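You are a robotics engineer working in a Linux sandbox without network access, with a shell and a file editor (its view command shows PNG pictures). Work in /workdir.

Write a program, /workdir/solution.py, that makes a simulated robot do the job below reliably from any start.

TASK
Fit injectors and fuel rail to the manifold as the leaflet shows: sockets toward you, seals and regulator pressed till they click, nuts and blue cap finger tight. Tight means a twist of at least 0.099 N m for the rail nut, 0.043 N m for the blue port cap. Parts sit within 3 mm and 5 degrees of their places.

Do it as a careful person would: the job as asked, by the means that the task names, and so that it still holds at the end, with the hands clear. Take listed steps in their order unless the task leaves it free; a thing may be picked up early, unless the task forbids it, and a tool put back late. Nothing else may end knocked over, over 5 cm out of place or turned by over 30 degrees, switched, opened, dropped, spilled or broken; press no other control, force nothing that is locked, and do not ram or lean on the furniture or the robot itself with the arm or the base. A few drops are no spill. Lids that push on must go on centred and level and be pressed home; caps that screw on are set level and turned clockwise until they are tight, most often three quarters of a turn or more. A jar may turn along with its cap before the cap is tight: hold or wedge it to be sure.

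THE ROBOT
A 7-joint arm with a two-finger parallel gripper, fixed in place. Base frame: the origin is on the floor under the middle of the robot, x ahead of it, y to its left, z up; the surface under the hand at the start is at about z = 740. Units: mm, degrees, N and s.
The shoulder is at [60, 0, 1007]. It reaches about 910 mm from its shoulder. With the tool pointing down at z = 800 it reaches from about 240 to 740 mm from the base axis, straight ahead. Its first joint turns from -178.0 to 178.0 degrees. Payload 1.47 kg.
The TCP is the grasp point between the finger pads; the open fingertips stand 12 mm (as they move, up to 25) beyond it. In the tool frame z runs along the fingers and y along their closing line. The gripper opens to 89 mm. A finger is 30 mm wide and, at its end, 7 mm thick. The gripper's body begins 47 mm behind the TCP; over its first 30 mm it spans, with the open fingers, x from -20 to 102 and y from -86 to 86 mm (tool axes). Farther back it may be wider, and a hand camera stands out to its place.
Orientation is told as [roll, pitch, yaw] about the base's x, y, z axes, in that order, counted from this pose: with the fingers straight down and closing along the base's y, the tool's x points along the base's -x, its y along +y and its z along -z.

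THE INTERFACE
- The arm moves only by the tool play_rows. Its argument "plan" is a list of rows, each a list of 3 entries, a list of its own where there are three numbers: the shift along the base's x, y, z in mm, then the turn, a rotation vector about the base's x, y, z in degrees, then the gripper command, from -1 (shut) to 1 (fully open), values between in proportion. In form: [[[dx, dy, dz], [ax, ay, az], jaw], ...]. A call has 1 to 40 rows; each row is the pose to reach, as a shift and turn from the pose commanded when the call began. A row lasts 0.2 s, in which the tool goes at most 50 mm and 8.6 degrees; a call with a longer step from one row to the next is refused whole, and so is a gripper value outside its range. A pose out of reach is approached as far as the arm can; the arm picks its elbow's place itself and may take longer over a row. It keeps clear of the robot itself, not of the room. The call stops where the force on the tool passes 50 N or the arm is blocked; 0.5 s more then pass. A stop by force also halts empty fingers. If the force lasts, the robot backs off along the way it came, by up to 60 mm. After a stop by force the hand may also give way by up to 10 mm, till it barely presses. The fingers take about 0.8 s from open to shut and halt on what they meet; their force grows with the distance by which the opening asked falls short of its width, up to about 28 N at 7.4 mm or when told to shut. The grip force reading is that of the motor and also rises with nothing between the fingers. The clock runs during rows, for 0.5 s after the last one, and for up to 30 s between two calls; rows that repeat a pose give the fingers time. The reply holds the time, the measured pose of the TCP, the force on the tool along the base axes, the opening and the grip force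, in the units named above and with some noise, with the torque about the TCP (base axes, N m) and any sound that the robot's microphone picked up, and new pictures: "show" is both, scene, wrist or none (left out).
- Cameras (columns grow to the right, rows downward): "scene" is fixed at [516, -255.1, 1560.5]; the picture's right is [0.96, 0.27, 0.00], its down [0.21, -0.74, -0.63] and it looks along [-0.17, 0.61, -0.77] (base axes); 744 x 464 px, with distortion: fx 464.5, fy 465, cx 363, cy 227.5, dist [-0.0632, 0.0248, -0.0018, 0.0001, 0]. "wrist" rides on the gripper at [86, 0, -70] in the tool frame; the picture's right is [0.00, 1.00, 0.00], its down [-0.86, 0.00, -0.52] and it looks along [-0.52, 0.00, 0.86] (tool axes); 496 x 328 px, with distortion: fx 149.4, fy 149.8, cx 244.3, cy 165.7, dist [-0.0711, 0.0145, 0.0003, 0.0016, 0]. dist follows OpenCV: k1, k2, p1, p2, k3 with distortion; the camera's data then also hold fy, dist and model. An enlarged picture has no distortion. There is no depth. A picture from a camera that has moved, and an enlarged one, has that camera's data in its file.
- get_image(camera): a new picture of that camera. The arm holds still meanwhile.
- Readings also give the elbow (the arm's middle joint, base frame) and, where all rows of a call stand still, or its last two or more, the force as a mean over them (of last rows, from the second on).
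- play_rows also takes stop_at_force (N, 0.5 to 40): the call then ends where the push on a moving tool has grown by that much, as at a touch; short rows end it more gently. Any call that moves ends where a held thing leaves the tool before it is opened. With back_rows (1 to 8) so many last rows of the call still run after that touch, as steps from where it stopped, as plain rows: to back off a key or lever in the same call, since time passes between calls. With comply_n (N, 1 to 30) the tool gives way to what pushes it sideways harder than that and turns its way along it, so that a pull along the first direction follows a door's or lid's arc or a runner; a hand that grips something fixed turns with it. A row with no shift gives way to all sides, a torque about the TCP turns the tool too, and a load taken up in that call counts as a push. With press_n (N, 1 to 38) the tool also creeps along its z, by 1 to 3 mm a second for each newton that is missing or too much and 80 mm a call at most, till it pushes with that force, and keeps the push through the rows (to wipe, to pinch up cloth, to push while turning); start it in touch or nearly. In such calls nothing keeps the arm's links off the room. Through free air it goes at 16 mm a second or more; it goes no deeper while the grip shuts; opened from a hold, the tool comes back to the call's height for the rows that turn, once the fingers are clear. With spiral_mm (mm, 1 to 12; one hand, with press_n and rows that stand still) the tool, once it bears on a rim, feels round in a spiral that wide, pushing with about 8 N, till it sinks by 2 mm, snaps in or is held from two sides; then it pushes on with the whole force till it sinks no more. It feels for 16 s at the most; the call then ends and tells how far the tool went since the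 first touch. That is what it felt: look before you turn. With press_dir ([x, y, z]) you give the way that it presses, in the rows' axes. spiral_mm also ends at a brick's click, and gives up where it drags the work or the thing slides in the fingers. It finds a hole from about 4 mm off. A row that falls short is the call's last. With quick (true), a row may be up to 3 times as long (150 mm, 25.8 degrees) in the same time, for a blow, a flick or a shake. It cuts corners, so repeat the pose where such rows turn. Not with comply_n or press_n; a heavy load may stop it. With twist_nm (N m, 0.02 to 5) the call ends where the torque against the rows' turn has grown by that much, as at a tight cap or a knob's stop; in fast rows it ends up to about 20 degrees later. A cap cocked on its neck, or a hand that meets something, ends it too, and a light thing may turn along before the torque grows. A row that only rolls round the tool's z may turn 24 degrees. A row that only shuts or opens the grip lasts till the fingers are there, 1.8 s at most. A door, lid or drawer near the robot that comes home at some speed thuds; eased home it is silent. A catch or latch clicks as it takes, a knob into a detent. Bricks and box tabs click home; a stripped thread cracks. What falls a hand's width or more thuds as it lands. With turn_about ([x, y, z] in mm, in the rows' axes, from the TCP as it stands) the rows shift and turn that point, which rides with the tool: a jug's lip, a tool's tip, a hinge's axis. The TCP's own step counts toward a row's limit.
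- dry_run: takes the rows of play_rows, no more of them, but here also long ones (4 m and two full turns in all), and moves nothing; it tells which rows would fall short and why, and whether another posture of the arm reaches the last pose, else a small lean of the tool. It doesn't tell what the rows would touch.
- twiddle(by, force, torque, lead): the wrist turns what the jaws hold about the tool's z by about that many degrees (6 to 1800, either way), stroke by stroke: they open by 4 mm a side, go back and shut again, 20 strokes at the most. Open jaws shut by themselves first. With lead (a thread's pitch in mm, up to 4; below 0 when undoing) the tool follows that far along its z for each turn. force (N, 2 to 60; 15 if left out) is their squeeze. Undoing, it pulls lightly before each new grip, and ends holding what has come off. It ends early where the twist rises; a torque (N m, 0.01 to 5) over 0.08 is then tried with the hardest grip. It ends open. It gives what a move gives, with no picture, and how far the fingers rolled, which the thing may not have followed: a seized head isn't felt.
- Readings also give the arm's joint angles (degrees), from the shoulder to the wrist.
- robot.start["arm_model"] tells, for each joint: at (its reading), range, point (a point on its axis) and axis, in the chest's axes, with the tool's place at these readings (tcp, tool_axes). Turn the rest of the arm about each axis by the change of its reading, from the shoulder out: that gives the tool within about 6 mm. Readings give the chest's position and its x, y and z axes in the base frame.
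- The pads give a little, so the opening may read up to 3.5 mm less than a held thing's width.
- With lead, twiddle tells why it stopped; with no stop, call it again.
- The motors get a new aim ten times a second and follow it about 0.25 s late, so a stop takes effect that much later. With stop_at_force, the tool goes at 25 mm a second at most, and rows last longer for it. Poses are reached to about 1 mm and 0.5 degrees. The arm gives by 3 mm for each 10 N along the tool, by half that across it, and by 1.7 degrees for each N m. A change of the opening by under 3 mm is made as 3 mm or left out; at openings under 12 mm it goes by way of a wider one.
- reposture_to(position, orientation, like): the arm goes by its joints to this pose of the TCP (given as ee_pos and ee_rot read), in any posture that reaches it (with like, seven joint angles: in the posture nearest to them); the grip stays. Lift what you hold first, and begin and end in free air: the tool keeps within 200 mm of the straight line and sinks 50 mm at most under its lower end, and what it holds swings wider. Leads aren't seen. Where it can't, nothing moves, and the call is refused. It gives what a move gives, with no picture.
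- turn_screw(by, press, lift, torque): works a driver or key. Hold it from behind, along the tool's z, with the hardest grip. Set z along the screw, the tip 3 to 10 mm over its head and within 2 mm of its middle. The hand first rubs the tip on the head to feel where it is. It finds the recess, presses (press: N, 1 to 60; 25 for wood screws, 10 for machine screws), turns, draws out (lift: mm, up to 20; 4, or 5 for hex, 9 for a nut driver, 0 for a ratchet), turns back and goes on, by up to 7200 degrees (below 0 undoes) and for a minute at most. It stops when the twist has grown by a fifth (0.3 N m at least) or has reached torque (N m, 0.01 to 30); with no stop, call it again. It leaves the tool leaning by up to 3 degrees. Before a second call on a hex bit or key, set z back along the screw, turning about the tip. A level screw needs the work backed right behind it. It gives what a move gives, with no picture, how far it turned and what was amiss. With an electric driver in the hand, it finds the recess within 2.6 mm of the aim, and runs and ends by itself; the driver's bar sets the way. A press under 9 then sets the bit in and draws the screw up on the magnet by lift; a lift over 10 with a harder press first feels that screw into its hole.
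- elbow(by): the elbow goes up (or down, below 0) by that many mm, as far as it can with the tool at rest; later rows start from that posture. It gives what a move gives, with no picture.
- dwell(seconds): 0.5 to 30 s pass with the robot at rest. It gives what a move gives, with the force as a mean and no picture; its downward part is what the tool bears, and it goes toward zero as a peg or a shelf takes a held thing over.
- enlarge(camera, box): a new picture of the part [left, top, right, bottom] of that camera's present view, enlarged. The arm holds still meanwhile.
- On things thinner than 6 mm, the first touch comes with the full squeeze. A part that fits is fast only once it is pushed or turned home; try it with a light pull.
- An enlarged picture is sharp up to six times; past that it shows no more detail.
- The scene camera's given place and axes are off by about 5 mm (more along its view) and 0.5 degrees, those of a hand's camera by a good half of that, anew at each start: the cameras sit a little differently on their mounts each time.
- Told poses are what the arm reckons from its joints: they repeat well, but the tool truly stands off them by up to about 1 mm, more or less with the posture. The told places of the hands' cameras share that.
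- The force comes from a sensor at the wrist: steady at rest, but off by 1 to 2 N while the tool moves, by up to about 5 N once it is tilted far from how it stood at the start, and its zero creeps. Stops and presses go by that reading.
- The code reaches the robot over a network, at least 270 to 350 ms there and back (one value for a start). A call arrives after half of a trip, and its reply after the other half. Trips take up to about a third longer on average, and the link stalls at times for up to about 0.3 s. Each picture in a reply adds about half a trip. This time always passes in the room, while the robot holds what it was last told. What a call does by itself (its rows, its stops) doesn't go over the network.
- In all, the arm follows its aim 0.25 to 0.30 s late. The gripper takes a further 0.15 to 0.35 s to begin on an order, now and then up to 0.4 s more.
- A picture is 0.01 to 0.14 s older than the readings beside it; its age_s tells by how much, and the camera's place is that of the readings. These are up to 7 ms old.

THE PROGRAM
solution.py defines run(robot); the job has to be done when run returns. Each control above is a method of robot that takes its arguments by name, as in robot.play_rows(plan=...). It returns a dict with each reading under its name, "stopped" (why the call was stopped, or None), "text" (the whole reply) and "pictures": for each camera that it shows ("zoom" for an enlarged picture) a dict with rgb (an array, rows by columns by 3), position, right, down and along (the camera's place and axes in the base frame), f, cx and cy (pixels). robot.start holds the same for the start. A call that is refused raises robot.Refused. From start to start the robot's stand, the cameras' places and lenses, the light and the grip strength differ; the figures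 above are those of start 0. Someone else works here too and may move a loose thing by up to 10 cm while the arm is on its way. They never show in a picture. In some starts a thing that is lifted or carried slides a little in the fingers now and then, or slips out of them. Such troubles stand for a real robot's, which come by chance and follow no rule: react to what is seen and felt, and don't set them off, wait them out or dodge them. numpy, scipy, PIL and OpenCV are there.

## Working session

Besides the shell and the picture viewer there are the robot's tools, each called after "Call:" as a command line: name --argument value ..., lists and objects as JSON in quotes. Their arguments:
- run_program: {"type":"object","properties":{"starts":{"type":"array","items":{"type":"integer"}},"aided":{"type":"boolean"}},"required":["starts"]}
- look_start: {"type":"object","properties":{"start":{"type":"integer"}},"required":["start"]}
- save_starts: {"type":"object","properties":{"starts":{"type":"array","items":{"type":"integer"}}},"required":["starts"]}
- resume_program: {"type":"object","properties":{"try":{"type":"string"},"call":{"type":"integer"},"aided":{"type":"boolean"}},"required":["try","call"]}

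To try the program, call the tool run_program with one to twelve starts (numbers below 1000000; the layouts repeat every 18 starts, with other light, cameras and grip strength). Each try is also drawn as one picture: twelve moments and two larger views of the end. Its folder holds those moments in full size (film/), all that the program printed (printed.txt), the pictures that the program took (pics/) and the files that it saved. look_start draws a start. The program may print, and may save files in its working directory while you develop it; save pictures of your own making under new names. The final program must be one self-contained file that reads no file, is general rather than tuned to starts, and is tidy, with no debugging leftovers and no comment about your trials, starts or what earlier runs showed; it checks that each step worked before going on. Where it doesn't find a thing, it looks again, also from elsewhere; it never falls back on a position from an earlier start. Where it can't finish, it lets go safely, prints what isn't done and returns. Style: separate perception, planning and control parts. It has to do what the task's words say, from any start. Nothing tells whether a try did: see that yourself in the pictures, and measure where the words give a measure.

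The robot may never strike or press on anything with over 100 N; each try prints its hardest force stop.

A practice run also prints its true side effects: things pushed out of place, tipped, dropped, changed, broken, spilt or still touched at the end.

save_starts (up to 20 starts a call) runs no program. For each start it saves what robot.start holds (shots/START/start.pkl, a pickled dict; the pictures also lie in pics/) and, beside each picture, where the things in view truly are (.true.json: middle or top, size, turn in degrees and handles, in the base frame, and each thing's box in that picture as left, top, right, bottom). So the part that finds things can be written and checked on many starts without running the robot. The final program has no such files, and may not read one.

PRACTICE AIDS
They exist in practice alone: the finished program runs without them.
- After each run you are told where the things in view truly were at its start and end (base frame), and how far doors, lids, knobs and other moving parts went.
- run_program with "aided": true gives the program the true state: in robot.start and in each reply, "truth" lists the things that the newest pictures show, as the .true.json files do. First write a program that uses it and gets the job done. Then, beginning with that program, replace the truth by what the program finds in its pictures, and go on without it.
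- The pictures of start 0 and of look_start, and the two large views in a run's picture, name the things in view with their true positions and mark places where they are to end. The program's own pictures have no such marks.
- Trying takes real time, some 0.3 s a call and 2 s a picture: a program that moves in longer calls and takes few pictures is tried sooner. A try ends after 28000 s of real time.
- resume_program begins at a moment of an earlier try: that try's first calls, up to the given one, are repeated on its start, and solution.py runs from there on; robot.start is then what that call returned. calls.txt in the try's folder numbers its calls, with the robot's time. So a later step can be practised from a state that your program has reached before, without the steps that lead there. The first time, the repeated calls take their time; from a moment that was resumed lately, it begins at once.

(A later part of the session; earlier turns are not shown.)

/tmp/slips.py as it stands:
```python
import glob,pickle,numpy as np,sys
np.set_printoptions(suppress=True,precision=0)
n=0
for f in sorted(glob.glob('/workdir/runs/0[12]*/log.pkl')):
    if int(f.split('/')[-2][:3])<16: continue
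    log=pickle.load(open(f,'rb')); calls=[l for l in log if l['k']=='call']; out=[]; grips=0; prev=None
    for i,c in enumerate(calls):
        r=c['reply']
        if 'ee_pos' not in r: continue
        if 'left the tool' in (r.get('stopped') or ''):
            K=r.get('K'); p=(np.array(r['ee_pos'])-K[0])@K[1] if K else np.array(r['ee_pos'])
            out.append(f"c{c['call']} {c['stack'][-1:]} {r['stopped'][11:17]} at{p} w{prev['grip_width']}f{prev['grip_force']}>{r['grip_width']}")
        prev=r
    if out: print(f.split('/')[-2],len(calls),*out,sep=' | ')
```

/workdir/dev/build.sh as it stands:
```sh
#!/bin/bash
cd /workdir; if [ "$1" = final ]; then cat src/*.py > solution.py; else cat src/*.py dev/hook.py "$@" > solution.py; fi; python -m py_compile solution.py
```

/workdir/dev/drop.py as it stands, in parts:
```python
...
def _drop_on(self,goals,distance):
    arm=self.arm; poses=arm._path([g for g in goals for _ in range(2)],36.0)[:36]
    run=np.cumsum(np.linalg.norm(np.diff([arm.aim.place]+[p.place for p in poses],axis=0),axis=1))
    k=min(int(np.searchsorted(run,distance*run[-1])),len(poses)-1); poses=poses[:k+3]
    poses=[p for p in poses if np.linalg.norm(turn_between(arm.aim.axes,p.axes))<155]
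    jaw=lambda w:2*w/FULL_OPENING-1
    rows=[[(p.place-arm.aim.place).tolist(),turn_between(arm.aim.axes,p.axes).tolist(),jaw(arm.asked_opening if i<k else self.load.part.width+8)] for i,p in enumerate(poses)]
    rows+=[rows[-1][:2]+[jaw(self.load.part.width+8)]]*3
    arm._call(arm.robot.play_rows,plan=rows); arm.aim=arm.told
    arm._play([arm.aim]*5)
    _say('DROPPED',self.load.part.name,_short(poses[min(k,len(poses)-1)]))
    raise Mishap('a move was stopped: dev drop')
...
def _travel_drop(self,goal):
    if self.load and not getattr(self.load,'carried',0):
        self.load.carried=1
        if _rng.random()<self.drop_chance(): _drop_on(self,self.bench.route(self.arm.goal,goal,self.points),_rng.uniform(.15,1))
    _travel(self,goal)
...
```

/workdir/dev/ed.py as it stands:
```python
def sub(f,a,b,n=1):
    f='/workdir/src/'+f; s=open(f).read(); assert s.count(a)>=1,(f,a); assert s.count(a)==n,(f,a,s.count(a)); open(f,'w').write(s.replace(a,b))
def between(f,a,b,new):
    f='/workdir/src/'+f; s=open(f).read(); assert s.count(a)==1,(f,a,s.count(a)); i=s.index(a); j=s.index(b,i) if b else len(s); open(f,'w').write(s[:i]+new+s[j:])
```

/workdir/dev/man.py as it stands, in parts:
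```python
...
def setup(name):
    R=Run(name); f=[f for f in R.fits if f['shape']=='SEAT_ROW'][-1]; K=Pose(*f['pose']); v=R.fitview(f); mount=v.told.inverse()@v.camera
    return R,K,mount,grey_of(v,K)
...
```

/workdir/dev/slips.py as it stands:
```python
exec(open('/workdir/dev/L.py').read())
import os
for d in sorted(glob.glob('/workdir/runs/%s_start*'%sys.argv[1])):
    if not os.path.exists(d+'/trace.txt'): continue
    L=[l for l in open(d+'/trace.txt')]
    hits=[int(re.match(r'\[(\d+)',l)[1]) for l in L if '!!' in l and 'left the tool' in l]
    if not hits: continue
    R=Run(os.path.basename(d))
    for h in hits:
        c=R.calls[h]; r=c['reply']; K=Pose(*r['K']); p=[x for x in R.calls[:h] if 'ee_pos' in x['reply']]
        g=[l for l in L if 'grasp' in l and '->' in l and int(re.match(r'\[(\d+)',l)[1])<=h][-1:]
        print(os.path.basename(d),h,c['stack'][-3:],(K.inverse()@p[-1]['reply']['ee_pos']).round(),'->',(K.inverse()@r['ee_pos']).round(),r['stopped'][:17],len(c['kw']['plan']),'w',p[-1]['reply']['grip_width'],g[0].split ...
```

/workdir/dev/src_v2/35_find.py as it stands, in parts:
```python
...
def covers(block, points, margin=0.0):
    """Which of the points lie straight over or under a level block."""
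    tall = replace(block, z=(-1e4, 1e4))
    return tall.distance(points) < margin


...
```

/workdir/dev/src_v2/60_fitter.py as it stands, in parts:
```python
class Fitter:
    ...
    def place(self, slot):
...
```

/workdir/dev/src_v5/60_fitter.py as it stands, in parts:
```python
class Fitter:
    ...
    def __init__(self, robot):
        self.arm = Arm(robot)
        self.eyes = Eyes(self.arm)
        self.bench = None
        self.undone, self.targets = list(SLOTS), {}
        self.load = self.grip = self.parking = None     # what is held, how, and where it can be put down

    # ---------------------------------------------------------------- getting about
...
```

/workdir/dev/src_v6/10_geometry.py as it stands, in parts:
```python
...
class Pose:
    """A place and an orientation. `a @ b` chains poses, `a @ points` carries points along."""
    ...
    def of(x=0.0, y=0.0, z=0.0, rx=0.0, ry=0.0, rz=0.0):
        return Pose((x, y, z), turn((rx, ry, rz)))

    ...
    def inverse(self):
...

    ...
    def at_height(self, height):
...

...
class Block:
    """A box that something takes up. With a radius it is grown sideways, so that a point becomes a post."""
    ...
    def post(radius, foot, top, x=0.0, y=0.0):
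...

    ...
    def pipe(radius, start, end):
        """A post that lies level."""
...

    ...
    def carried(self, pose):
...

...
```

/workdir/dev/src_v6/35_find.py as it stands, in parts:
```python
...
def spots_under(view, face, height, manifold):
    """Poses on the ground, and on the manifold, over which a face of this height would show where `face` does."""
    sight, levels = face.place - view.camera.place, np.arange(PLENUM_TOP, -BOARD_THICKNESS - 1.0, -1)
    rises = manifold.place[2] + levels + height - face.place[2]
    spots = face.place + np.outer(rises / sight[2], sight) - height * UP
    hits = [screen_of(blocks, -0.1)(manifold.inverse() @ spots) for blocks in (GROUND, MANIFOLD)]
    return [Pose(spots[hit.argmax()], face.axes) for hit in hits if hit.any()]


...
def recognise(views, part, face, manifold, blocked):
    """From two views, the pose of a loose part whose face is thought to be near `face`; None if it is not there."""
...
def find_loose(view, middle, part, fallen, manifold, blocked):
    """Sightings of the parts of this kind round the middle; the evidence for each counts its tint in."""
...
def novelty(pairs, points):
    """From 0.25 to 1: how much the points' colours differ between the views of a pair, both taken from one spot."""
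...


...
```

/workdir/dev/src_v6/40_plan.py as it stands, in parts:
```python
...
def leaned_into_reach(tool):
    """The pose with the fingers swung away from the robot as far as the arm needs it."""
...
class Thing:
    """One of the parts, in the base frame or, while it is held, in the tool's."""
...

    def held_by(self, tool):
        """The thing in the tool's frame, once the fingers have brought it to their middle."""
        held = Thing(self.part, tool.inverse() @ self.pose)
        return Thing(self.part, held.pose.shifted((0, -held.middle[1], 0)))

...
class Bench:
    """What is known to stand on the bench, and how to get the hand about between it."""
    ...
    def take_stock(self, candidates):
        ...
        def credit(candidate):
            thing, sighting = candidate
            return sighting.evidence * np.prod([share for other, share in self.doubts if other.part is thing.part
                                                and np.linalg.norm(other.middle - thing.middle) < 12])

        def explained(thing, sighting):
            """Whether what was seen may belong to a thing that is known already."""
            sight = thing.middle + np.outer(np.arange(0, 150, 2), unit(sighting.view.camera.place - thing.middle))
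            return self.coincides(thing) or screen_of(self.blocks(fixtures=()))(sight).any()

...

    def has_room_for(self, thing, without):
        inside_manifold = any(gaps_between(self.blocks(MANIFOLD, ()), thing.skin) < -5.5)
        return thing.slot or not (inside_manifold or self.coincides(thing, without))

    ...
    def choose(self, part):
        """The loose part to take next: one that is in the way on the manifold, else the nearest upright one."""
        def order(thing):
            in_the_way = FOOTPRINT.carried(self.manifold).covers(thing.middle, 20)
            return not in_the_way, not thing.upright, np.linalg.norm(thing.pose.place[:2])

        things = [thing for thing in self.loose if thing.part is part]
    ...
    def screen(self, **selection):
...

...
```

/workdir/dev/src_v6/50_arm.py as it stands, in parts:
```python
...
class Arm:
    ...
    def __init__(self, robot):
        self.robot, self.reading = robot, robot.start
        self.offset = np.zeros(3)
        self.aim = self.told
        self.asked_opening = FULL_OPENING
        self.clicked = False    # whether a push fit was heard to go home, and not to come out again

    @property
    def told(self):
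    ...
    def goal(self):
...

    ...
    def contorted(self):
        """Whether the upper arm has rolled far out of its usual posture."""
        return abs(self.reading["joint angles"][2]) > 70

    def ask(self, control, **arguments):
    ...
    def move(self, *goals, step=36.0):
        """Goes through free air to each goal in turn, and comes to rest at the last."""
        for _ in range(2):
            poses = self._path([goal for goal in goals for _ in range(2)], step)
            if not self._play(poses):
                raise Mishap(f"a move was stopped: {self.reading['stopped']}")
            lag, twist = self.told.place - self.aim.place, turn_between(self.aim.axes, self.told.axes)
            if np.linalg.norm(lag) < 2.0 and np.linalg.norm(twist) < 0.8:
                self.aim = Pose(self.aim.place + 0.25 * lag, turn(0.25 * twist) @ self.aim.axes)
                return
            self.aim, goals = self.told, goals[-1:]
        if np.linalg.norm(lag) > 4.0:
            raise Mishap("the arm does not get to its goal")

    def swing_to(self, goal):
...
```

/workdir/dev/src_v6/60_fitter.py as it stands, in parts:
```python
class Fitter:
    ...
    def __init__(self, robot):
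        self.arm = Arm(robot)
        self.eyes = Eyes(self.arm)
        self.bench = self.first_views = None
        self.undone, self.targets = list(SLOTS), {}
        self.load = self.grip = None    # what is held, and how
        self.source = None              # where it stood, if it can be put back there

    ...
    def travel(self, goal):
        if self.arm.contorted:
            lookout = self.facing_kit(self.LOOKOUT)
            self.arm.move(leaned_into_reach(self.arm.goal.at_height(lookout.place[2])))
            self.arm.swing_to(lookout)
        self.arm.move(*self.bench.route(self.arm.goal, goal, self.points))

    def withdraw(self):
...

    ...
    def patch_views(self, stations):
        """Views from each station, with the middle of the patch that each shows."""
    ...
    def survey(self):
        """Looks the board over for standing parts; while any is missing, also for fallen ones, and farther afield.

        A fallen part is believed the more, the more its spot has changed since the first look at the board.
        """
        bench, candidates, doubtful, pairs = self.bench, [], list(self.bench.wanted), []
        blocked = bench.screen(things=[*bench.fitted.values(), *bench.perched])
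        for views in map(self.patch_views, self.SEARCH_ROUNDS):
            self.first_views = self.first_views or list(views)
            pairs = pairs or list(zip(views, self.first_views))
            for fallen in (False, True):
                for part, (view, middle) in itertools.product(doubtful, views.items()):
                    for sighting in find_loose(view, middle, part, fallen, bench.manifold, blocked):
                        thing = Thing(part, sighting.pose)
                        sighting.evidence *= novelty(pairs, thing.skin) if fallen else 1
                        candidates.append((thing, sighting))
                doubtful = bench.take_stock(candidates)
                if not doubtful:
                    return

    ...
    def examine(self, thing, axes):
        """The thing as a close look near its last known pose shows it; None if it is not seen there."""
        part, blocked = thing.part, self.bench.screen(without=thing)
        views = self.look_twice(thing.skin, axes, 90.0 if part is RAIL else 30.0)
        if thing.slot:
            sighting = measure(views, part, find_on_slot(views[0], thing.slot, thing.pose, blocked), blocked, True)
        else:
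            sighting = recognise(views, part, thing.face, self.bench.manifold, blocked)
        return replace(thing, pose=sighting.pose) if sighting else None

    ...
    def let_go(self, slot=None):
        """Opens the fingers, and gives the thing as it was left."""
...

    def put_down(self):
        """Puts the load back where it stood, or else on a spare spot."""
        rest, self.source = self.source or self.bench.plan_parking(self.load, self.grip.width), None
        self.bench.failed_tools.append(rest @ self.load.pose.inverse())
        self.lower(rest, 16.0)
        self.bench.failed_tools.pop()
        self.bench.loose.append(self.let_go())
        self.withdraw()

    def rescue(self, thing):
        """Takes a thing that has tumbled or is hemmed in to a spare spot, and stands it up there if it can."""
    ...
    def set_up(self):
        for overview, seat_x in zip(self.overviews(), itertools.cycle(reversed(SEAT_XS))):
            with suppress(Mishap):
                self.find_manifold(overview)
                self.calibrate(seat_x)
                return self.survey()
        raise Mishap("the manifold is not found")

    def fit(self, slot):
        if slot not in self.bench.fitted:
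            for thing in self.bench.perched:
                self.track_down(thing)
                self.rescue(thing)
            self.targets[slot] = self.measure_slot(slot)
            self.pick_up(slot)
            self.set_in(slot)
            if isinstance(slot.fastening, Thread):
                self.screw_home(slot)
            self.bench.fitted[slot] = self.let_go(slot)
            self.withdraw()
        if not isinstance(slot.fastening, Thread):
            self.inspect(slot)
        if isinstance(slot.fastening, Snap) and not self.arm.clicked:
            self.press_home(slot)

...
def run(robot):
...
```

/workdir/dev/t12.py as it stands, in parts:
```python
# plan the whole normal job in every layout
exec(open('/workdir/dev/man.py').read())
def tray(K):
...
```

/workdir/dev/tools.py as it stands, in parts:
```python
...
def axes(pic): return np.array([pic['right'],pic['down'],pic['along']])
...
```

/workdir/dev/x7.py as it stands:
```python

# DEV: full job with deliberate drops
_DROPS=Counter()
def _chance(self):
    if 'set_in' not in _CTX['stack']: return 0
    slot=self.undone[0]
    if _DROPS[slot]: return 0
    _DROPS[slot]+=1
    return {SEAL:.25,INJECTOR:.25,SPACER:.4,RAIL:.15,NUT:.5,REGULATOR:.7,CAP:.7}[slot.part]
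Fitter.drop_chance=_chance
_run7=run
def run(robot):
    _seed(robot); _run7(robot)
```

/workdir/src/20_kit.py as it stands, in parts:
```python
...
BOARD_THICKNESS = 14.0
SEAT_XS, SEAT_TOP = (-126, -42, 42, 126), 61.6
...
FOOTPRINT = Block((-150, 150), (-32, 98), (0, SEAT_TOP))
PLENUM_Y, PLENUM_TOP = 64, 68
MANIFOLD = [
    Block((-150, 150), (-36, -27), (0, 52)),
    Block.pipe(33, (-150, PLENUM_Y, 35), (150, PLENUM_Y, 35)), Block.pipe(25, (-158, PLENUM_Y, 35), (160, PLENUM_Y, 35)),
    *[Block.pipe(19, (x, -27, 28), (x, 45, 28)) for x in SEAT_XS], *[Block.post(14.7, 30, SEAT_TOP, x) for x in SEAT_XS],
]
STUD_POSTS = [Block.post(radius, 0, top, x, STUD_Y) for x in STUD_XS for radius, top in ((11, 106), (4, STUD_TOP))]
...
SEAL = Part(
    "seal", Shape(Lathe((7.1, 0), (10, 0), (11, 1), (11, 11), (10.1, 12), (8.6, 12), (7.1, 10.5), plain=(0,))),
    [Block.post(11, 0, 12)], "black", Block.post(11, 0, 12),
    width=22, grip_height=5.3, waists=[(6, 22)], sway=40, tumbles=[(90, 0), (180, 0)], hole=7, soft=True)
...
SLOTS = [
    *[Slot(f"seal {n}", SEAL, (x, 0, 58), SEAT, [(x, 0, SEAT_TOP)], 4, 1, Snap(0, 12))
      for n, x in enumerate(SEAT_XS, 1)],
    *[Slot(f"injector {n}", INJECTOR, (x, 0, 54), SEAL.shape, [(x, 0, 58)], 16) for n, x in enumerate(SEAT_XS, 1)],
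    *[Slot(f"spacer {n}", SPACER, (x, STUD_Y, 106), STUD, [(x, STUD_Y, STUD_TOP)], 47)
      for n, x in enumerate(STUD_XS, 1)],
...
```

View /workdir/v/m.png

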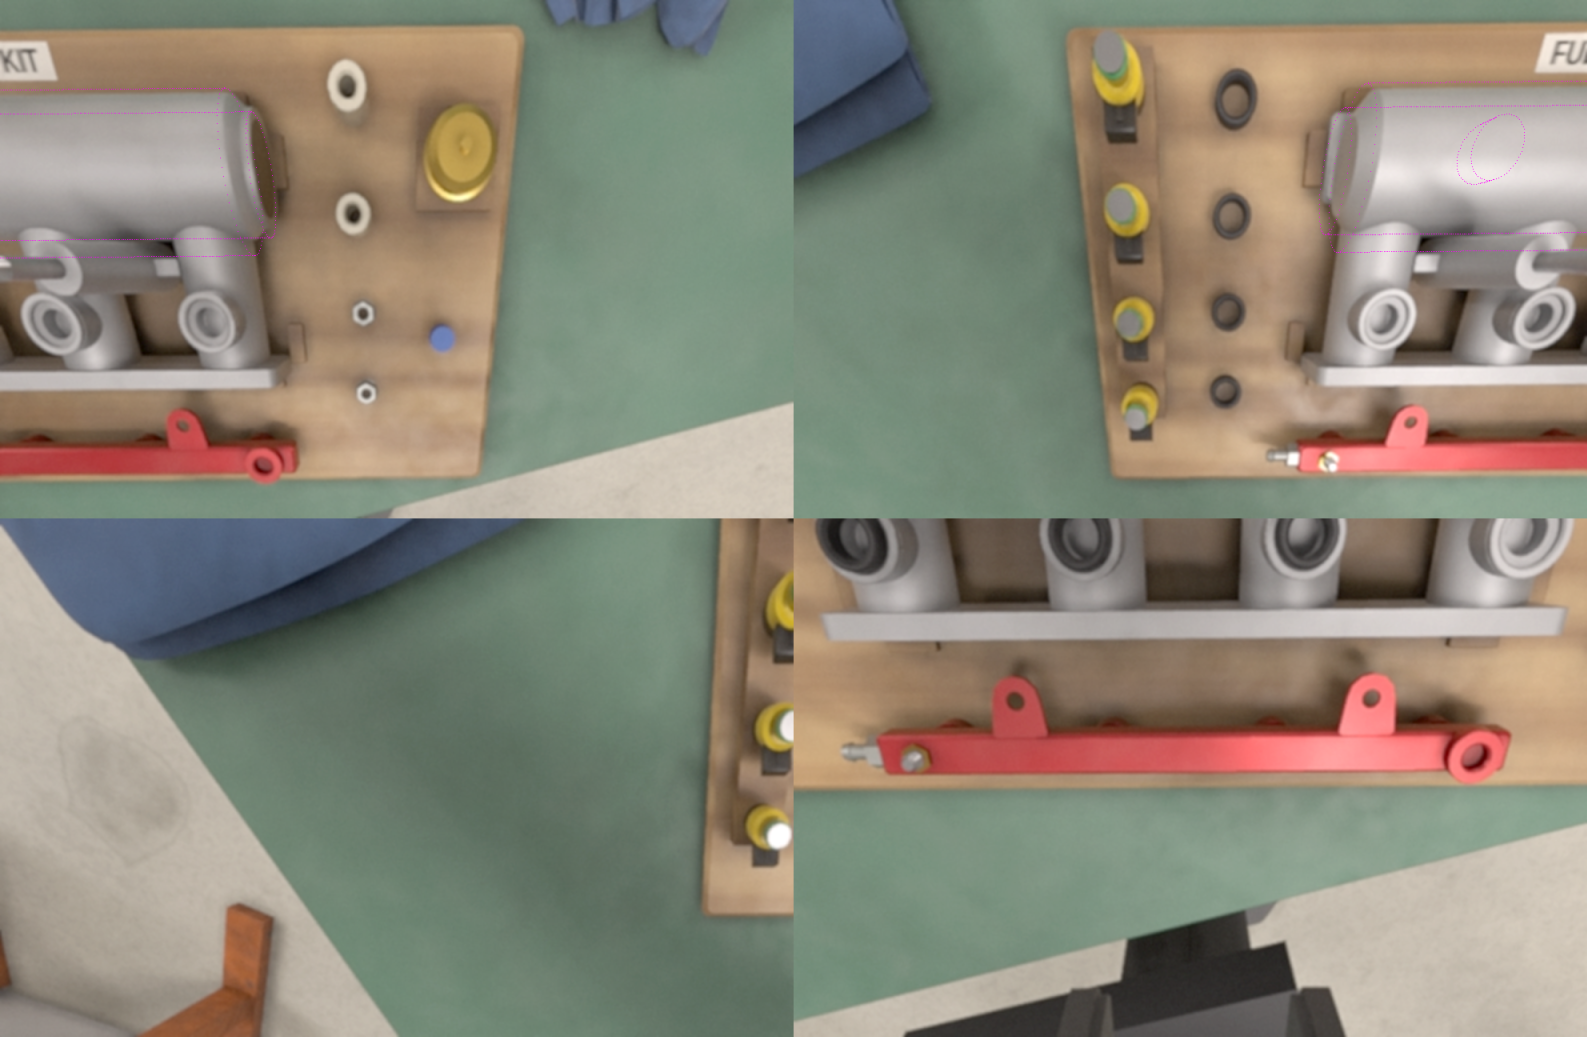

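```bash
cd /workdir; cat > /tmp/e.py <<'E'
import sys; sys.path.insert(0,'/workdir/dev')
from ed import *
sub('20_kit.py','PLENUM_Y, PLENUM_TOP = 64, 68','PLENUM_Y, PLENUM_TOP = 68, 60')
sub('20_kit.py','''    Block.pipe(33, (-150, PLENUM_Y, 35), (150, PLENUM_Y, 35)), Block.pipe(25, (-158, PLENUM_Y, 35), (160, PLENUM_Y, 35)),
    *[Block.pipe(19, (x, -27, 28), (x, 45, 28)) for x in SEAT_XS], *[Block.post(14.7, 30, SEAT_TOP, x) for x in SEAT_XS],
''','''    *[Block.pipe(radius, (-end, PLENUM_Y, 30), (end, PLENUM_Y, 30)) for radius, end in ((30, 150), (24, 159))],
    *[Block.pipe(19, (x, -27, 28), (x, 50, 28)) for x in SEAT_XS],
    *[Block.post(14.7, 30, SEAT_TOP, x) for x in SEAT_XS],
''')
sub('35_find.py','np.arange(PLENUM_TOP, -BOARD_THICKNESS - 1.0, -1)','np.arange(round(SEAT_TOP), -BOARD_THICKNESS - 1.0, -1)')
sub('50_arm.py','''        """Whether the upper arm has rolled far out of its usual posture."""
        return abs(self.reading["joint angles"][2]) > 70
''','''        """Whether the arm has fallen short of a goal, or has rolled far out of its usual posture."""
        _, _, upper_arm, _, forearm, _, _ = self.reading["joint angles"]
        return self.fell_short or abs(upper_arm) > 70 or abs(forearm) > 90
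''')
sub('50_arm.py','''        self.clicked = False    # whether a push fit was heard to go home, and not to come out again
''','''        self.clicked = False    # whether a push fit was heard to go home, and not to come out again
        self.fell_short = False
''')
sub('50_arm.py','''        if np.linalg.norm(lag) > 4.0:
            raise''','''        if np.linalg.norm(lag) > 4.0:
            self.fell_short = True
            raise''')
sub('50_arm.py','''        self.aim = self.told
        self.move(goal)
''','''        self.aim, self.fell_short = self.told, False
        self.move(goal)
''')
sub('60_fitter.py','''            self.arm.move(leaned_into_reach(self.arm.goal.at_height(lookout.place[2])))
''','''            with suppress(Mishap):
                self.arm.move(leaned_into_reach(self.arm.goal.at_height(lookout.place[2])))
''')
sub('60_fitter.py','''        self.bench = self.first_views = None
        self.undone, self.targets = list(SLOTS), {}
''','''        self.bench = None
        self.undone, self.targets = list(SLOTS), {}
        self.begun, self.baseline = set(), []       # the kinds of part begun, and the board just before the last
''')
between('60_fitter.py','        A fallen part is believed the more','                doubtful = bench.take_stock','''        A part that has fallen, or is on the manifold, is believed the more, the more its spot has changed of late.
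        """
        bench, candidates, doubtful, pairs = self.bench, [], list(self.bench.wanted), []
        blocked = bench.screen(things=[*bench.fitted.values(), *bench.perched])
        for views in map(self.patch_views, self.SEARCH_ROUNDS):
            pairs = pairs or list(zip(views, self.baseline))
            for fallen in (False, True):
                for part, (view, middle) in itertools.product(doubtful, views.items()):
                    for sighting in find_loose(view, middle, part, fallen, bench.manifold, blocked):
                        thing = Thing(part, sighting.pose)
                        if fallen or bench.on_manifold(thing):
                            sighting.evidence *= novelty(pairs, thing.skin)
                        candidates.append((thing, sighting))
''')
sub('60_fitter.py','''    def fit(self, slot):
        if slot not in self.bench.fitted:
''','''    def fit(self, slot):
        if slot.part not in self.begun:
            self.baseline = list(self.patch_views(self.SEARCH_ROUNDS[0]))
            self.begun.add(slot.part)
        if slot not in self.bench.fitted:
''')
sub('60_fitter.py','''        return replace(thing, pose=sighting.pose) if sighting else None''','''        return thing.seen_at(sighting.pose) if sighting else None''')
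sub('60_fitter.py','''        self.bench.loose.append(self.let_go())
        self.withdraw()
''','''        self.bench.loose.append(self.let_go())
        self.arm.move(self.arm.goal @ Pose.of(z=-70), step=15.0)
        self.withdraw()
''')
sub('40_plan.py','''    def held_by(self, tool):''','''    def seen_at(self, pose):
        """The thing at a newly measured pose. The ends of a lying seal look alike, so it keeps its sense."""
        if self.part is SEAL and abs(pose.lean - 90) < 20 and pose.axes[:, 2] @ self.pose.axes[:, 2] < -0.7:
            pose = pose @ Pose.of(z=SEAL.top, rx=180)
        return replace(self, pose=pose)

    def held_by(self, tool):''')
sub('40_plan.py','''np.linalg.norm(other.middle - thing.middle) < 12])''','''np.linalg.norm((other.middle - thing.middle)[:2]) < 20])''')
sub('40_plan.py','''np.outer(np.arange(0, 150, 2), unit''','''np.outer(np.arange(-30, 150, 2), unit''')
sub('40_plan.py','''        def order(thing):
            in_the_way = FOOTPRINT.carried(self.manifold).covers(thing.middle, 20)
            return not in_the_way, not thing.upright, np.linalg.norm(thing.pose.place[:2])
''','''        def order(thing):
            return not self.on_manifold(thing, 20), not thing.upright, np.linalg.norm(thing.pose.place[:2])
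''')
sub('40_plan.py','''    def has_room_for(self, thing, without):''','''    def on_manifold(self, thing, margin=0.0):
        return FOOTPRINT.carried(self.manifold).covers(thing.middle, margin)

    def has_room_for(self, thing, without):''')
E
python /tmp/e.py; dev/build.sh final; python - <<'E'
s=open('/workdir/dev/drop.py').read()
s=s.replace("k=min(int(np.searchsorted(run,distance*run[-1])),len(poses)-1)","k=min(int(np.searchsorted(run,min(distance,run[-1]))),len(poses)-1)").replace("_rng.uniform(.15,1))","_rng.uniform(0,170))")
open('/workdir/dev/drop.py','w').write(s)
E
cat > /tmp/t.py <<'E'
exec(open('/workdir/dev/man.py').read())
R,K,mount,grey=setup('027_start44'); B=Bench(K); blocked=B.screen()
ids=[i for i,p in enumerate(R.pics) if 'survey' in p['stack'] and p['call']>160][:3]
for i,x in zip(ids,(230,0,-230)):
    for s in find_loose(R.view(i,mount,grey),K@Pose.of(x,0),SEAL,False,K,blocked): print(i,(K.inverse()@s.pose.place).round(1),round(s.pose.lean),round(s.evidence),round(s.support,2))
s=recognise([R.view(i,mount,grey) for i in (51,52)],SEAL,K@Pose.of(-97,68,72),K,blocked); print((K.inverse()@s.pose.place).round(1),s.pose.lean,s.support)
E
(python dev/t12.py | cut -c1-420 > /tmp/a.txt & python /tmp/t.py; wait); cat /tmp/a.txt
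```

```text
46 [48.9  1.4 61. ] 0 19 0.38
47 [-40.7   0.7  61. ] 0 31 0.55
47 [-123.7    0.7   61. ] 0 33 0.44
47 [40.5  0.9 61. ] 0 51 0.52
47 [-97.8  68.5  60. ] 0 69 0.59
48 [-268.4  -64.6   12. ] 180 2 0.42
48 [-130.8    1.    61. ] 0 43 0.45
48 [-48.4   0.9  61. ] 0 39 0.46
48 [-98.7  68.3  60. ] 0 80 0.64
[-98.   68.3  59.3] 1.2074182697257333e-06 0.7175257731958763
0 [411. 271. 754.] -61: sea p0 h-180>60 g12/4; sea p0 h-180>120 g12/4; sea p0 h-180>60 g12/4; sea p0 h-180>120 g13/4; inj p0 h90>90 g15/5; inj p0 h90>90 g15/5; inj p0 h90>90 g15/5; inj p0 h90>90 g7/5; spa p0 h0>120 g12/11; spa p0 h0>60 g13/11; rai p0 h-180>-180 g11/25; nut p0 h30>105 g8/9; nut p0 h150>75 g7/9; reg p0 h60>75 g15/20; blu p0 h60>120 g40/10; 8s
1 [ 447. -134.  754.] -106: sea p0 h-180>60 g12/4; sea p0 h-180>120 g12/4; sea p0 h-180>60 g12/4; sea p0 h-180>120 g13/4; inj p0 h90>90 g15/5; inj p0 h90>90 g15/5; inj p0 h90>90 g15/5; inj p0 h90>90 g7/5; spa p0 h-0>120 g12/11; spa p0 h-0>60 g13/11; rai p0 h-0>-0 g11/25; nut p0 h30>105 g8/9; nut p0 h-30>75 g3/9; reg p0 h60>60 g15/20; blu p0 h60>105 g40/10; 7s
2 [511. 271. 754.] -61: sea p0 h-180>60 g12/4; sea p0 h-180>120 g12/4; sea p0 h-180>60 g12/4; sea p0 h-180>120 g13/4; inj p0 h90>90 g15/5; inj p0 h90>90 g15/5; inj p0 h90>90 g15/5; inj p0 h90>90 g7/5; spa p0 h0>120 g12/11; spa p0 h0>60 g13/11; rai p0 h-180>-180 g11/25; nut p0 h30>105 g8/9; nut p0 h150>75 g7/9; reg p0 h60>75 g15/20; blu p0 h60>105 g40/10; 8s
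3 [510. 321. 754.] -61: sea p0 h-180>60 g12/4; sea p0 h-180>120 g12/4; sea p0 h-180>60 g12/4; sea p4 h165>120 g16/4; inj p0 h90>90 g15/5; inj p0 h90>90 g15/5; inj p0 h90>90 g15/5; inj p8 h90>90 g18/7; spa p0 h0>120 g12/11; spa p0 h0>60 g13/11; rai p0 h-180>-180 g11/25; nut p0 h30>105 g8/9; nut p0 h150>75 g7/9; reg p0 h75>75 g15/20; blu p0 h75>105 g40/10; 8s
4 [461. 271. 754.] -61: sea p0 h-180>60 g12/4; sea p0 h-180>120 g12/4; sea p0 h-180>60 g12/4; sea p0 h-180>120 g13/4; inj p0 h90>90 g15/5; inj p0 h90>90 g15/5; inj p0 h90>90 g15/5; inj p0 h90>90 g7/5; spa p0 h0>120 g12/11; spa p0 h0>60 g13/11; rai p0 h-180>-180 g11/25; nut p0 h30>105 g8/9; nut p0 h150>75 g7/9; reg p0 h60>75 g15/20; blu p0 h60>105 g40/10; 8s
5 [411. 371. 754.] -61: sea p0 h-180>60 g12/4; sea p0 h-180>135 g12/4; sea p0 h-180>60 g12/4; sea p0 h-180>120 g13/4; inj p0 h90>90 g15/5; inj p0 h90>90 g15/5; inj p0 h90>90 g15/5; inj p8 h90>90 g18/7; spa p0 h0>120 g12/11; spa p0 h0>120 g13/11; rai p0 h-180>-180 g11/25; nut p0 h30>120 g8/9; nut p0 h150>90 g7/9; reg p0 h75>120 g15/20; blu p0 h75>120 g40/10; 8s
6 [511. 371. 754.] -61: sea p0 h-180>60 g12/4; sea p0 h-180>120 g12/4; sea p4 h-180>60 g12/4; sea p16 h150>105 g17/5; inj p0 h90>90 g15/5; inj p0 h90>90 g15/5; inj p8 h90>90 g15/7; inj p20 h90>90 g15/10; spa p0 h0>120 g12/11; spa p0 h0>120 g13/11; rai p0 h-180>-180 g11/25; nut p0 h30>105 g8/9; nut p0 h150>75 g7/9; reg p0 h75>120 g15/20; blu p0 h75>120 g40/10; 8s
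```

```bash
cd /workdir; cp -r src dev/src_v7; dev/build.sh dev/drop.py dev/x7.py
```

```text
(no output)
```

Call:
run_program --starts '[52,53,54,55,56,57,58,59]' --aided true

```text
start 52: the program ran to its end; ended at 1530 s after 498 calls; force stops 0; side effects: none; picture: runs/028_start52/film.png
truly, at the start (base frame, mm): yellow injector middle [334.0, 575.0, 790.0], turned -61.0 degrees; yellow injector middle [377.0, 599.0, 790.0], turned -61.0 degrees; yellow injector middle [421.0, 624.0, 790.0], turned -61.0 degrees; yellow injector middle [465.0, 648.0, 790.0], turned -61.0 degrees; rail spacer middle [654.0, 216.0, 769.0], turned -61.0 degrees; rail spacer middle [697.0, 240.0, 769.0], turned -61.0 degrees; red fuel rail middle [442.0, 333.0, 777.0], turned -61.0 degrees; black injector seal middle [367.0, 529.0, 760.0], turned -61.0 degrees; black injector seal middle [411.0, 553.0, 760.0], turned -61.0 degrees; black injector seal middle [454.0, 577.0, 760.0], turned -61.0 degrees; black injector seal middle [498.0, 601.0, 760.0], turned -61.0 degrees; rail nut middle [567.0, 166.0, 759.0], turned -61.0 degrees; rail nut middle [611.0, 190.0, 759.0], turned -61.0 degrees; pressure regulator middle [703.0, 178.0, 780.0], turned -61.0 degrees; blue port cap middle [622.0, 138.0, 761.0], turned -61.0 degrees
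truly, at the end (base frame, mm): yellow injector middle [334.0, 575.0, 790.0], turned -61.0 degrees; yellow injector middle [377.0, 599.0, 790.0], turned -61.0 degrees; yellow injector middle [421.0, 624.0, 790.0], turned -61.0 degrees; yellow injector middle [465.0, 648.0, 790.0], turned -61.0 degrees; rail spacer middle [654.0, 216.0, 769.0], turned -61.0 degrees; rail spacer middle [697.0, 240.0, 769.0], turned -61.0 degrees; red fuel rail middle [442.0, 333.0, 777.0], turned -61.0 degrees; black injector seal middle [450.0, 481.0, 820.0], turned -160.0 degrees; black injector seal middle [408.0, 554.0, 760.0], turned -46.0 degrees; black injector seal middle [454.0, 577.0, 760.0], turned -61.0 degrees; black injector seal middle [498.0, 601.0, 760.0], turned -61.0 degrees; rail nut middle [567.0, 166.0, 759.0], turned -61.0 degrees; rail nut middle [611.0, 190.0, 759.0], turned -61.0 degrees; pressure regulator middle [703.0, 178.0, 780.0], turned -61.0 degrees; blue port cap middle [622.0, 138.0, 761.0], turned -61.0 degrees; inlet manifold middle [537.0, 386.0, 830.0], turned -61.0 degrees
Stopped, because seal 1 does not go in.
Not done: seal 1, seal 2, seal 3, seal 4, injector 1, injector 2, injector 3, injector 4, spacer 1, spacer 2, rail, nut 1, nut 2, regulator, blue cap

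start 53: the program ran to its end; ended at 2170 s after 776 calls; force stops 0; side effects: none; picture: runs/028_start53/film.png
truly, at the start (base frame, mm): yellow injector middle [334.0, 575.0, 790.0], turned -61.0 degrees; yellow injector middle [377.0, 599.0, 790.0], turned -61.0 degrees; yellow injector middle [421.0, 624.0, 790.0], turned -61.0 degrees; yellow injector middle [465.0, 648.0, 790.0], turned -61.0 degrees; rail spacer middle [654.0, 216.0, 769.0], turned -61.0 degrees; rail spacer middle [697.0, 240.0, 769.0], turned -61.0 degrees; red fuel rail middle [442.0, 333.0, 777.0], turned -61.0 degrees; black injector seal middle [367.0, 529.0, 760.0], turned -61.0 degrees; black injector seal middle [411.0, 553.0, 760.0], turned -61.0 degrees; black injector seal middle [454.0, 577.0, 760.0], turned -61.0 degrees; black injector seal middle [498.0, 601.0, 760.0], turned -61.0 degrees; rail nut middle [567.0, 166.0, 759.0], turned -61.0 degrees; rail nut middle [611.0, 190.0, 759.0], turned -61.0 degrees; pressure regulator middle [703.0, 178.0, 780.0], turned -61.0 degrees; blue port cap middle [622.0, 138.0, 761.0], turned -61.0 degrees; inlet manifold middle [537.0, 386.0, 830.0], turned -61.0 degrees
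truly, at the end (base frame, mm): yellow injector middle [445.0, 479.0, 842.0], turned -62.0 degrees; yellow injector middle [485.0, 405.0, 842.0], turned -61.0 degrees; yellow injector middle [566.0, 258.0, 842.0], turned -61.0 degrees; yellow injector middle [526.0, 332.0, 842.0], turned -61.0 degrees; rail spacer middle [493.0, 458.0, 875.0], turned 59.0 degrees; rail spacer middle [575.0, 311.0, 875.0], turned 59.0 degrees; red fuel rail middle [522.0, 378.0, 886.0], turned -61.0 degrees; black injector seal middle [450.0, 482.0, 818.0], turned -166.0 degrees; black injector seal middle [491.0, 409.0, 818.0], turned -121.0 degrees; black injector seal middle [531.0, 335.0, 818.0], turned 179.0 degrees; black injector seal middle [572.0, 261.0, 818.0], turned -107.0 degrees; rail nut middle [493.0, 458.0, 900.0], turned 7.0 degrees; rail nut middle [574.0, 311.0, 900.0], turned -23.0 degrees; pressure regulator middle [577.0, 253.0, 920.0], turned 17.0 degrees; blue port cap middle [446.0, 491.0, 907.0], turned -22.0 degrees; inlet manifold middle [538.0, 386.0, 830.0], turned -61.0 degrees
All is fitted.

start 54: the program ran to its end; ended at 3087 s after 980 calls; force stops 0; side effects: none; picture: runs/028_start54/film.png
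truly, at the start (base frame, mm): yellow injector middle [233.0, 475.0, 790.0], turned -61.0 degrees; yellow injector middle [277.0, 499.0, 790.0], turned -61.0 degrees; yellow injector middle [321.0, 524.0, 790.0], turned -61.0 degrees; yellow injector middle [365.0, 548.0, 790.0], turned -61.0 degrees; rail spacer middle [553.0, 116.0, 769.0], turned -61.0 degrees; rail spacer middle [597.0, 140.0, 769.0], turned -61.0 degrees; red fuel rail middle [342.0, 233.0, 777.0], turned -61.0 degrees; black injector seal middle [267.0, 429.0, 760.0], turned -61.0 degrees; black injector seal middle [311.0, 453.0, 760.0], turned -61.0 degrees; black injector seal middle [354.0, 477.0, 760.0], turned -61.0 degrees; black injector seal middle [398.0, 501.0, 760.0], turned -61.0 degrees; rail nut middle [467.0, 66.0, 759.0], turned -61.0 degrees; rail nut middle [511.0, 90.0, 759.0], turned -61.0 degrees; pressure regulator middle [603.0, 78.0, 780.0], turned -61.0 degrees; blue port cap middle [522.0, 38.0, 761.0], turned -61.0 degrees
truly, at the end (base frame, mm): yellow injector middle [344.0, 378.0, 842.0], turned -59.0 degrees; yellow injector middle [385.0, 305.0, 842.0], turned -58.0 degrees; yellow injector middle [426.0, 231.0, 842.0], turned -54.0 degrees; yellow injector middle [466.0, 158.0, 842.0], turned -56.0 degrees; rail spacer middle [394.0, 358.0, 875.0], turned 59.0 degrees; rail spacer middle [474.0, 211.0, 875.0], turned -1.0 degrees; red fuel rail middle [325.0, 224.0, 772.0], turned -56.0 degrees; black injector seal middle [350.0, 382.0, 818.0], turned -166.0 degrees; black injector seal middle [472.0, 161.0, 818.0], turned -85.0 degrees; black injector seal middle [391.0, 308.0, 818.0], turned -109.0 degrees; black injector seal middle [431.0, 235.0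, 818.0], turned 179.0 degrees; rail nut middle [467.0, 66.0, 759.0], turned -61.0 degrees; rail nut middle [511.0, 90.0, 759.0], turned -61.0 degrees; pressure regulator middle [603.0, 78.0, 780.0], turned -61.0 degrees; blue port cap middle [522.0, 38.0, 761.0], turned -61.0 degrees; inlet manifold middle [437.0, 286.0, 830.0], turned -61.0 degrees
Stopped, because the rail is not where it was seen.
Not done: rail, nut 1, nut 2, regulator, blue cap

start 55: the program ran to its end; ended at 2356 s after 821 calls; force stops 0; side effects: none; picture: runs/028_start55/film.png
truly, at the start (base frame, mm): yellow injector middle [466.0, 136.0, 790.0], turned -106.0 degrees; yellow injector middle [514.0, 122.0, 790.0], turned -106.0 degrees; yellow injector middle [562.0, 108.0, 790.0], turned -106.0 degrees; yellow injector middle [610.0, 94.0, 790.0], turned -106.0 degrees; rail spacer middle [438.0, -344.0, 769.0], turned -106.0 degrees; rail spacer middle [486.0, -358.0, 769.0], turned -106.0 degrees; red fuel rail middle [371.0, -112.0, 777.0], turned -106.0 degrees; black injector seal middle [456.0, 79.0, 760.0], turned -106.0 degrees; black injector seal middle [504.0, 65.0, 760.0], turned -106.0 degrees; black injector seal middle [552.0, 51.0, 760.0], turned -106.0 degrees; black injector seal middle [601.0, 38.0, 760.0], turned -106.0 degrees; rail nut middle [342.0, -319.0, 759.0], turned -106.0 degrees; rail nut middle [390.0, -332.0, 759.0], turned -106.0 degrees; pressure regulator middle [447.0, -406.0, 780.0], turned -106.0 degrees; blue port cap middle [361.0, -377.0, 761.0], turned -106.0 degrees; inlet manifold middle [476.0, -142.0, 830.0], turned -106.0 degrees
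truly, at the end (base frame, mm): yellow injector middle [476.0, -11.0, 842.0], turned -106.0 degrees; yellow injector middle [453.0, -92.0, 842.0], turned -106.0 degrees; yellow injector middle [429.0, -172.0, 842.0], turned -106.0 degrees; yellow injector middle [406.0, -253.0, 842.0], turned -106.0 degrees; rail spacer middle [496.0, -60.0, 875.0], turned 14.0 degrees; rail spacer middle [449.0, -222.0, 875.0], turned -50.0 degrees; red fuel rail middle [459.0, -137.0, 886.0], turned -106.0 degrees; black injector seal middle [482.0, -13.0, 818.0], turned 149.0 degrees; black injector seal middle [412.0, -255.0, 818.0], turned 179.0 degrees; black injector seal middle [459.0, -93.0, 818.0], turned -166.0 degrees; black injector seal middle [436.0, -174.0, 818.0], turned 134.0 degrees; rail nut middle [496.0, -60.0, 900.0], turned -38.0 degrees; rail nut middle [449.0, -222.0, 900.0], turned -82.0 degrees; pressure regulator middle [410.0, -265.0, 920.0], turned -7.0 degrees; blue port cap middle [485.0, -3.0, 907.0], turned -111.0 degrees; inlet manifold middle [477.0, -142.0, 830.0], turned -106.0 degrees
All is fitted.

start 56: the program ran to its end; ended at 2121 s after 711 calls; force stops 0; side effects: none; picture: runs/028_start56/film.png
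truly, at the start (base frame, mm): yellow injector middle [333.0, 475.0, 790.0], turned -61.0 degrees; yellow injector middle [377.0, 499.0, 790.0], turned -61.0 degrees; yellow injector middle [421.0, 524.0, 790.0], turned -61.0 degrees; yellow injector middle [465.0, 548.0, 790.0], turned -61.0 degrees; rail spacer middle [653.0, 116.0, 769.0], turned -61.0 degrees; rail spacer middle [697.0, 140.0, 769.0], turned -61.0 degrees; red fuel rail middle [442.0, 233.0, 777.0], turned -61.0 degrees; black injector seal middle [367.0, 429.0, 760.0], turned -61.0 degrees; black injector seal middle [411.0, 453.0, 760.0], turned -61.0 degrees; black injector seal middle [454.0, 477.0, 760.0], turned -61.0 degrees; black injector seal middle [498.0, 501.0, 760.0], turned -61.0 degrees; rail nut middle [567.0, 66.0, 759.0], turned -61.0 degrees; rail nut middle [611.0, 90.0, 759.0], turned -61.0 degrees; pressure regulator middle [703.0, 78.0, 780.0], turned -61.0 degrees; blue port cap middle [622.0, 38.0, 761.0], turned -61.0 degrees; inlet manifold middle [537.0, 286.0, 830.0], turned -61.0 degrees
truly, at the end (base frame, mm): yellow injector middle [444.0, 379.0, 842.0], turned -61.0 degrees; yellow injector middle [485.0, 305.0, 842.0], turned -61.0 degrees; yellow injector middle [526.0, 232.0, 842.0], turned -61.0 degrees; yellow injector middle [566.0, 158.0, 842.0], turned -61.0 degrees; rail spacer middle [493.0, 358.0, 875.0], turned 59.0 degrees; rail spacer middle [575.0, 211.0, 875.0], turned -1.0 degrees; red fuel rail middle [522.0, 277.0, 886.0], turned -61.0 degrees; black injector seal middle [572.0, 161.0, 818.0], turned -123.0 degrees; rail nut middle [493.0, 358.0, 900.0], turned 12.0 degrees; rail nut middle [574.0, 211.0, 900.0], turned 96.0 degrees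; pressure regulator middle [576.0, 152.0, 920.0], turned -52.0 degrees; blue port cap middle [446.0, 391.0, 907.0], turned -6.0 degrees; inlet manifold middle [538.0, 286.0, 830.0], turned -61.0 degrees; fuel rail kit board middle [515.0, 274.0, 756.0], turned -61.0 degrees; fuel rail leaflet middle [744.0, 504.0, 873.0], turned -45.0 degrees
All is fitted.

start 57: the program ran to its end; ended at 2987 s after 915 calls; force stops 1, the hardest at 50 N; side effects: none; picture: runs/028_start57/film.png
truly, at the start (base frame, mm): yellow injector middle [333.0, 525.0, 790.0], turned -61.0 degrees; yellow injector middle [377.0, 549.0, 790.0], turned -61.0 degrees; yellow injector middle [421.0, 574.0, 790.0], turned -61.0 degrees; yellow injector middle [465.0, 598.0, 790.0], turned -61.0 degrees; rail spacer middle [654.0, 166.0, 769.0], turned -61.0 degrees; rail spacer middle [697.0, 190.0, 769.0], turned -61.0 degrees; red fuel rail middle [442.0, 283.0, 777.0], turned -61.0 degrees; black injector seal middle [367.0, 479.0, 760.0], turned -61.0 degrees; black injector seal middle [411.0, 503.0, 760.0], turned -61.0 degrees; black injector seal middle [454.0, 527.0, 760.0], turned -61.0 degrees; black injector seal middle [498.0, 551.0, 760.0], turned -61.0 degrees; rail nut middle [567.0, 116.0, 759.0], turned -61.0 degrees; rail nut middle [611.0, 140.0, 759.0], turned -61.0 degrees; pressure regulator middle [703.0, 128.0, 780.0], turned -61.0 degrees; blue port cap middle [622.0, 88.0, 761.0], turned -61.0 degrees; inlet manifold middle [537.0, 336.0, 830.0], turned -61.0 degrees
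truly, at the end (base frame, mm): yellow injector middle [444.0, 429.0, 842.0], turned -69.0 degrees; yellow injector middle [485.0, 355.0, 842.0], turned -62.0 degrees; yellow injector middle [525.0, 282.0, 842.0], turned -61.0 degrees; yellow injector middle [567.0, 207.0, 842.0], turned -52.0 degrees; rail spacer middle [493.0, 408.0, 875.0], turned 59.0 degrees; rail spacer middle [575.0, 260.0, 875.0], turned -7.0 degrees; red fuel rail middle [522.0, 327.0, 886.0], turned -61.0 degrees; black injector seal middle [450.0, 432.0, 818.0], turned -166.0 degrees; black injector seal middle [491.0, 358.0, 818.0], turned -121.0 degrees; black injector seal middle [531.0, 285.0, 818.0], turned 179.0 degrees; black injector seal middle [572.0, 211.0, 818.0], turned -106.0 degrees; rail nut middle [493.0, 408.0, 900.0], turned 7.0 degrees; rail nut middle [628.0, 197.0, 760.0], turned -27.0 degrees; pressure regulator middle [703.0, 128.0, 780.0], turned -61.0 degrees; blue port cap middle [622.0, 88.0, 761.0], turned -61.0 degrees; inlet manifold middle [537.0, 336.0, 830.0], turned -61.0 degrees
Stopped, because the fingers missed the nut.
Not done: nut 2, regulator, blue cap

start 58: the program ran to its end; ended at 1682 s after 573 calls; force stops 0; side effects: none; picture: runs/028_start58/film.png
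truly, at the start (base frame, mm): yellow injector middle [283.0, 475.0, 790.0], turned -61.0 degrees; yellow injector middle [327.0, 499.0, 790.0], turned -61.0 degrees; yellow injector middle [371.0, 524.0, 790.0], turned -61.0 degrees; yellow injector middle [415.0, 548.0, 790.0], turned -61.0 degrees; rail spacer middle [603.0, 116.0, 769.0], turned -61.0 degrees; rail spacer middle [647.0, 140.0, 769.0], turned -61.0 degrees; red fuel rail middle [391.0, 233.0, 777.0], turned -61.0 degrees; black injector seal middle [317.0, 429.0, 760.0], turned -61.0 degrees; black injector seal middle [361.0, 453.0, 760.0], turned -61.0 degrees; black injector seal middle [404.0, 477.0, 760.0], turned -61.0 degrees; black injector seal middle [448.0, 501.0, 760.0], turned -61.0 degrees; rail nut middle [517.0, 66.0, 759.0], turned -61.0 degrees; rail nut middle [561.0, 90.0, 759.0], turned -61.0 degrees; pressure regulator middle [653.0, 78.0, 780.0], turned -61.0 degrees; blue port cap middle [572.0, 38.0, 761.0], turned -61.0 degrees; inlet manifold middle [487.0, 286.0, 830.0], turned -61.0 degrees
truly, at the end (base frame, mm): yellow injector middle [283.0, 475.0, 790.0], turned -61.0 degrees; yellow injector middle [327.0, 500.0, 790.0], turned -61.0 degrees; yellow injector middle [371.0, 524.0, 790.0], turned -61.0 degrees; yellow injector middle [415.0, 548.0, 790.0], turned -61.0 degrees; rail spacer middle [604.0, 116.0, 769.0], turned -61.0 degrees; rail spacer middle [647.0, 140.0, 769.0], turned -61.0 degrees; red fuel rail middle [392.0, 233.0, 777.0], turned -61.0 degrees; black injector seal middle [400.0, 382.0, 818.0], turned -166.0 degrees; black injector seal middle [440.0, 309.0, 818.0], turned -121.0 degrees; black injector seal middle [481.0, 235.0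, 818.0], turned 166.0 degrees; black injector seal middle [377.0, 498.0, 766.0], turned -163.0 degrees; rail nut middle [517.0, 66.0, 759.0], turned -61.0 degrees; rail nut middle [561.0, 90.0, 759.0], turned -61.0 degrees; pressure regulator middle [653.0, 78.0, 780.0], turned -61.0 degrees; blue port cap middle [572.0, 39.0, 761.0], turned -61.0 degrees; inlet manifold middle [487.0, 286.0, 830.0], turned -61.0 degrees
Stopped, because the hand has no room to grip the seal.
Not done: seal 4, injector 1, injector 2, injector 3, injector 4, spacer 1, spacer 2, rail, nut 1, nut 2, regulator, blue cap

start 59: the program ran to its end; ended at 1819 s after 646 calls; force stops 0; side effects: none; picture: runs/028_start59/film.png
truly, at the start (base frame, mm): yellow injector middle [234.0, 575.0, 790.0], turned -61.0 degrees; yellow injector middle [277.0, 599.0, 790.0], turned -61.0 degrees; yellow injector middle [321.0, 624.0, 790.0], turned -61.0 degrees; yellow injector middle [365.0, 648.0, 790.0], turned -61.0 degrees; rail spacer middle [554.0, 216.0, 769.0], turned -61.0 degrees; rail spacer middle [597.0, 240.0, 769.0], turned -61.0 degrees; red fuel rail middle [342.0, 333.0, 777.0], turned -61.0 degrees; black injector seal middle [267.0, 529.0, 760.0], turned -61.0 degrees; black injector seal middle [311.0, 553.0, 760.0], turned -61.0 degrees; black injector seal middle [354.0, 577.0, 760.0], turned -61.0 degrees; black injector seal middle [398.0, 601.0, 760.0], turned -61.0 degrees; rail nut middle [467.0, 166.0, 759.0], turned -61.0 degrees; rail nut middle [511.0, 190.0, 759.0], turned -61.0 degrees; pressure regulator middle [603.0, 178.0, 780.0], turned -61.0 degrees; blue port cap middle [522.0, 138.0, 761.0], turned -61.0 degrees;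 inlet manifold middle [437.0, 386.0, 830.0], turned -61.0 degrees
truly, at the end (base frame, mm): yellow injector middle [344.0, 478.0, 842.0], turned -61.0 degrees; yellow injector middle [385.0, 405.0, 842.0], turned -60.0 degrees; yellow injector middle [425.0, 332.0, 842.0], turned -61.0 degrees; yellow injector middle [466.0, 258.0, 842.0], turned -62.0 degrees; rail spacer middle [392.0, 457.0, 875.0], turned 74.0 degrees; rail spacer middle [475.0, 311.0, 875.0], turned 59.0 degrees; red fuel rail middle [421.0, 377.0, 886.0], turned -61.0 degrees; black injector seal middle [472.0, 261.0, 818.0], turned -77.0 degrees; rail nut middle [393.0, 458.0, 900.0], turned -38.0 degrees; rail nut middle [474.0, 311.0, 900.0], turned -98.0 degrees; pressure regulator middle [477.0, 252.0, 920.0], turned -46.0 degrees; blue port cap middle [344.0, 490.0, 907.0], turned -7.0 degrees; inlet manifold middle [437.0, 386.0, 830.0], turned -61.0 degrees; fuel rail kit board middle [415.0, 374.0, 756.0], turned -61.0 degrees; fuel rail leaflet middle [644.0, 604.0, 873.0], turned -45.0 degrees
All is fitted.
```

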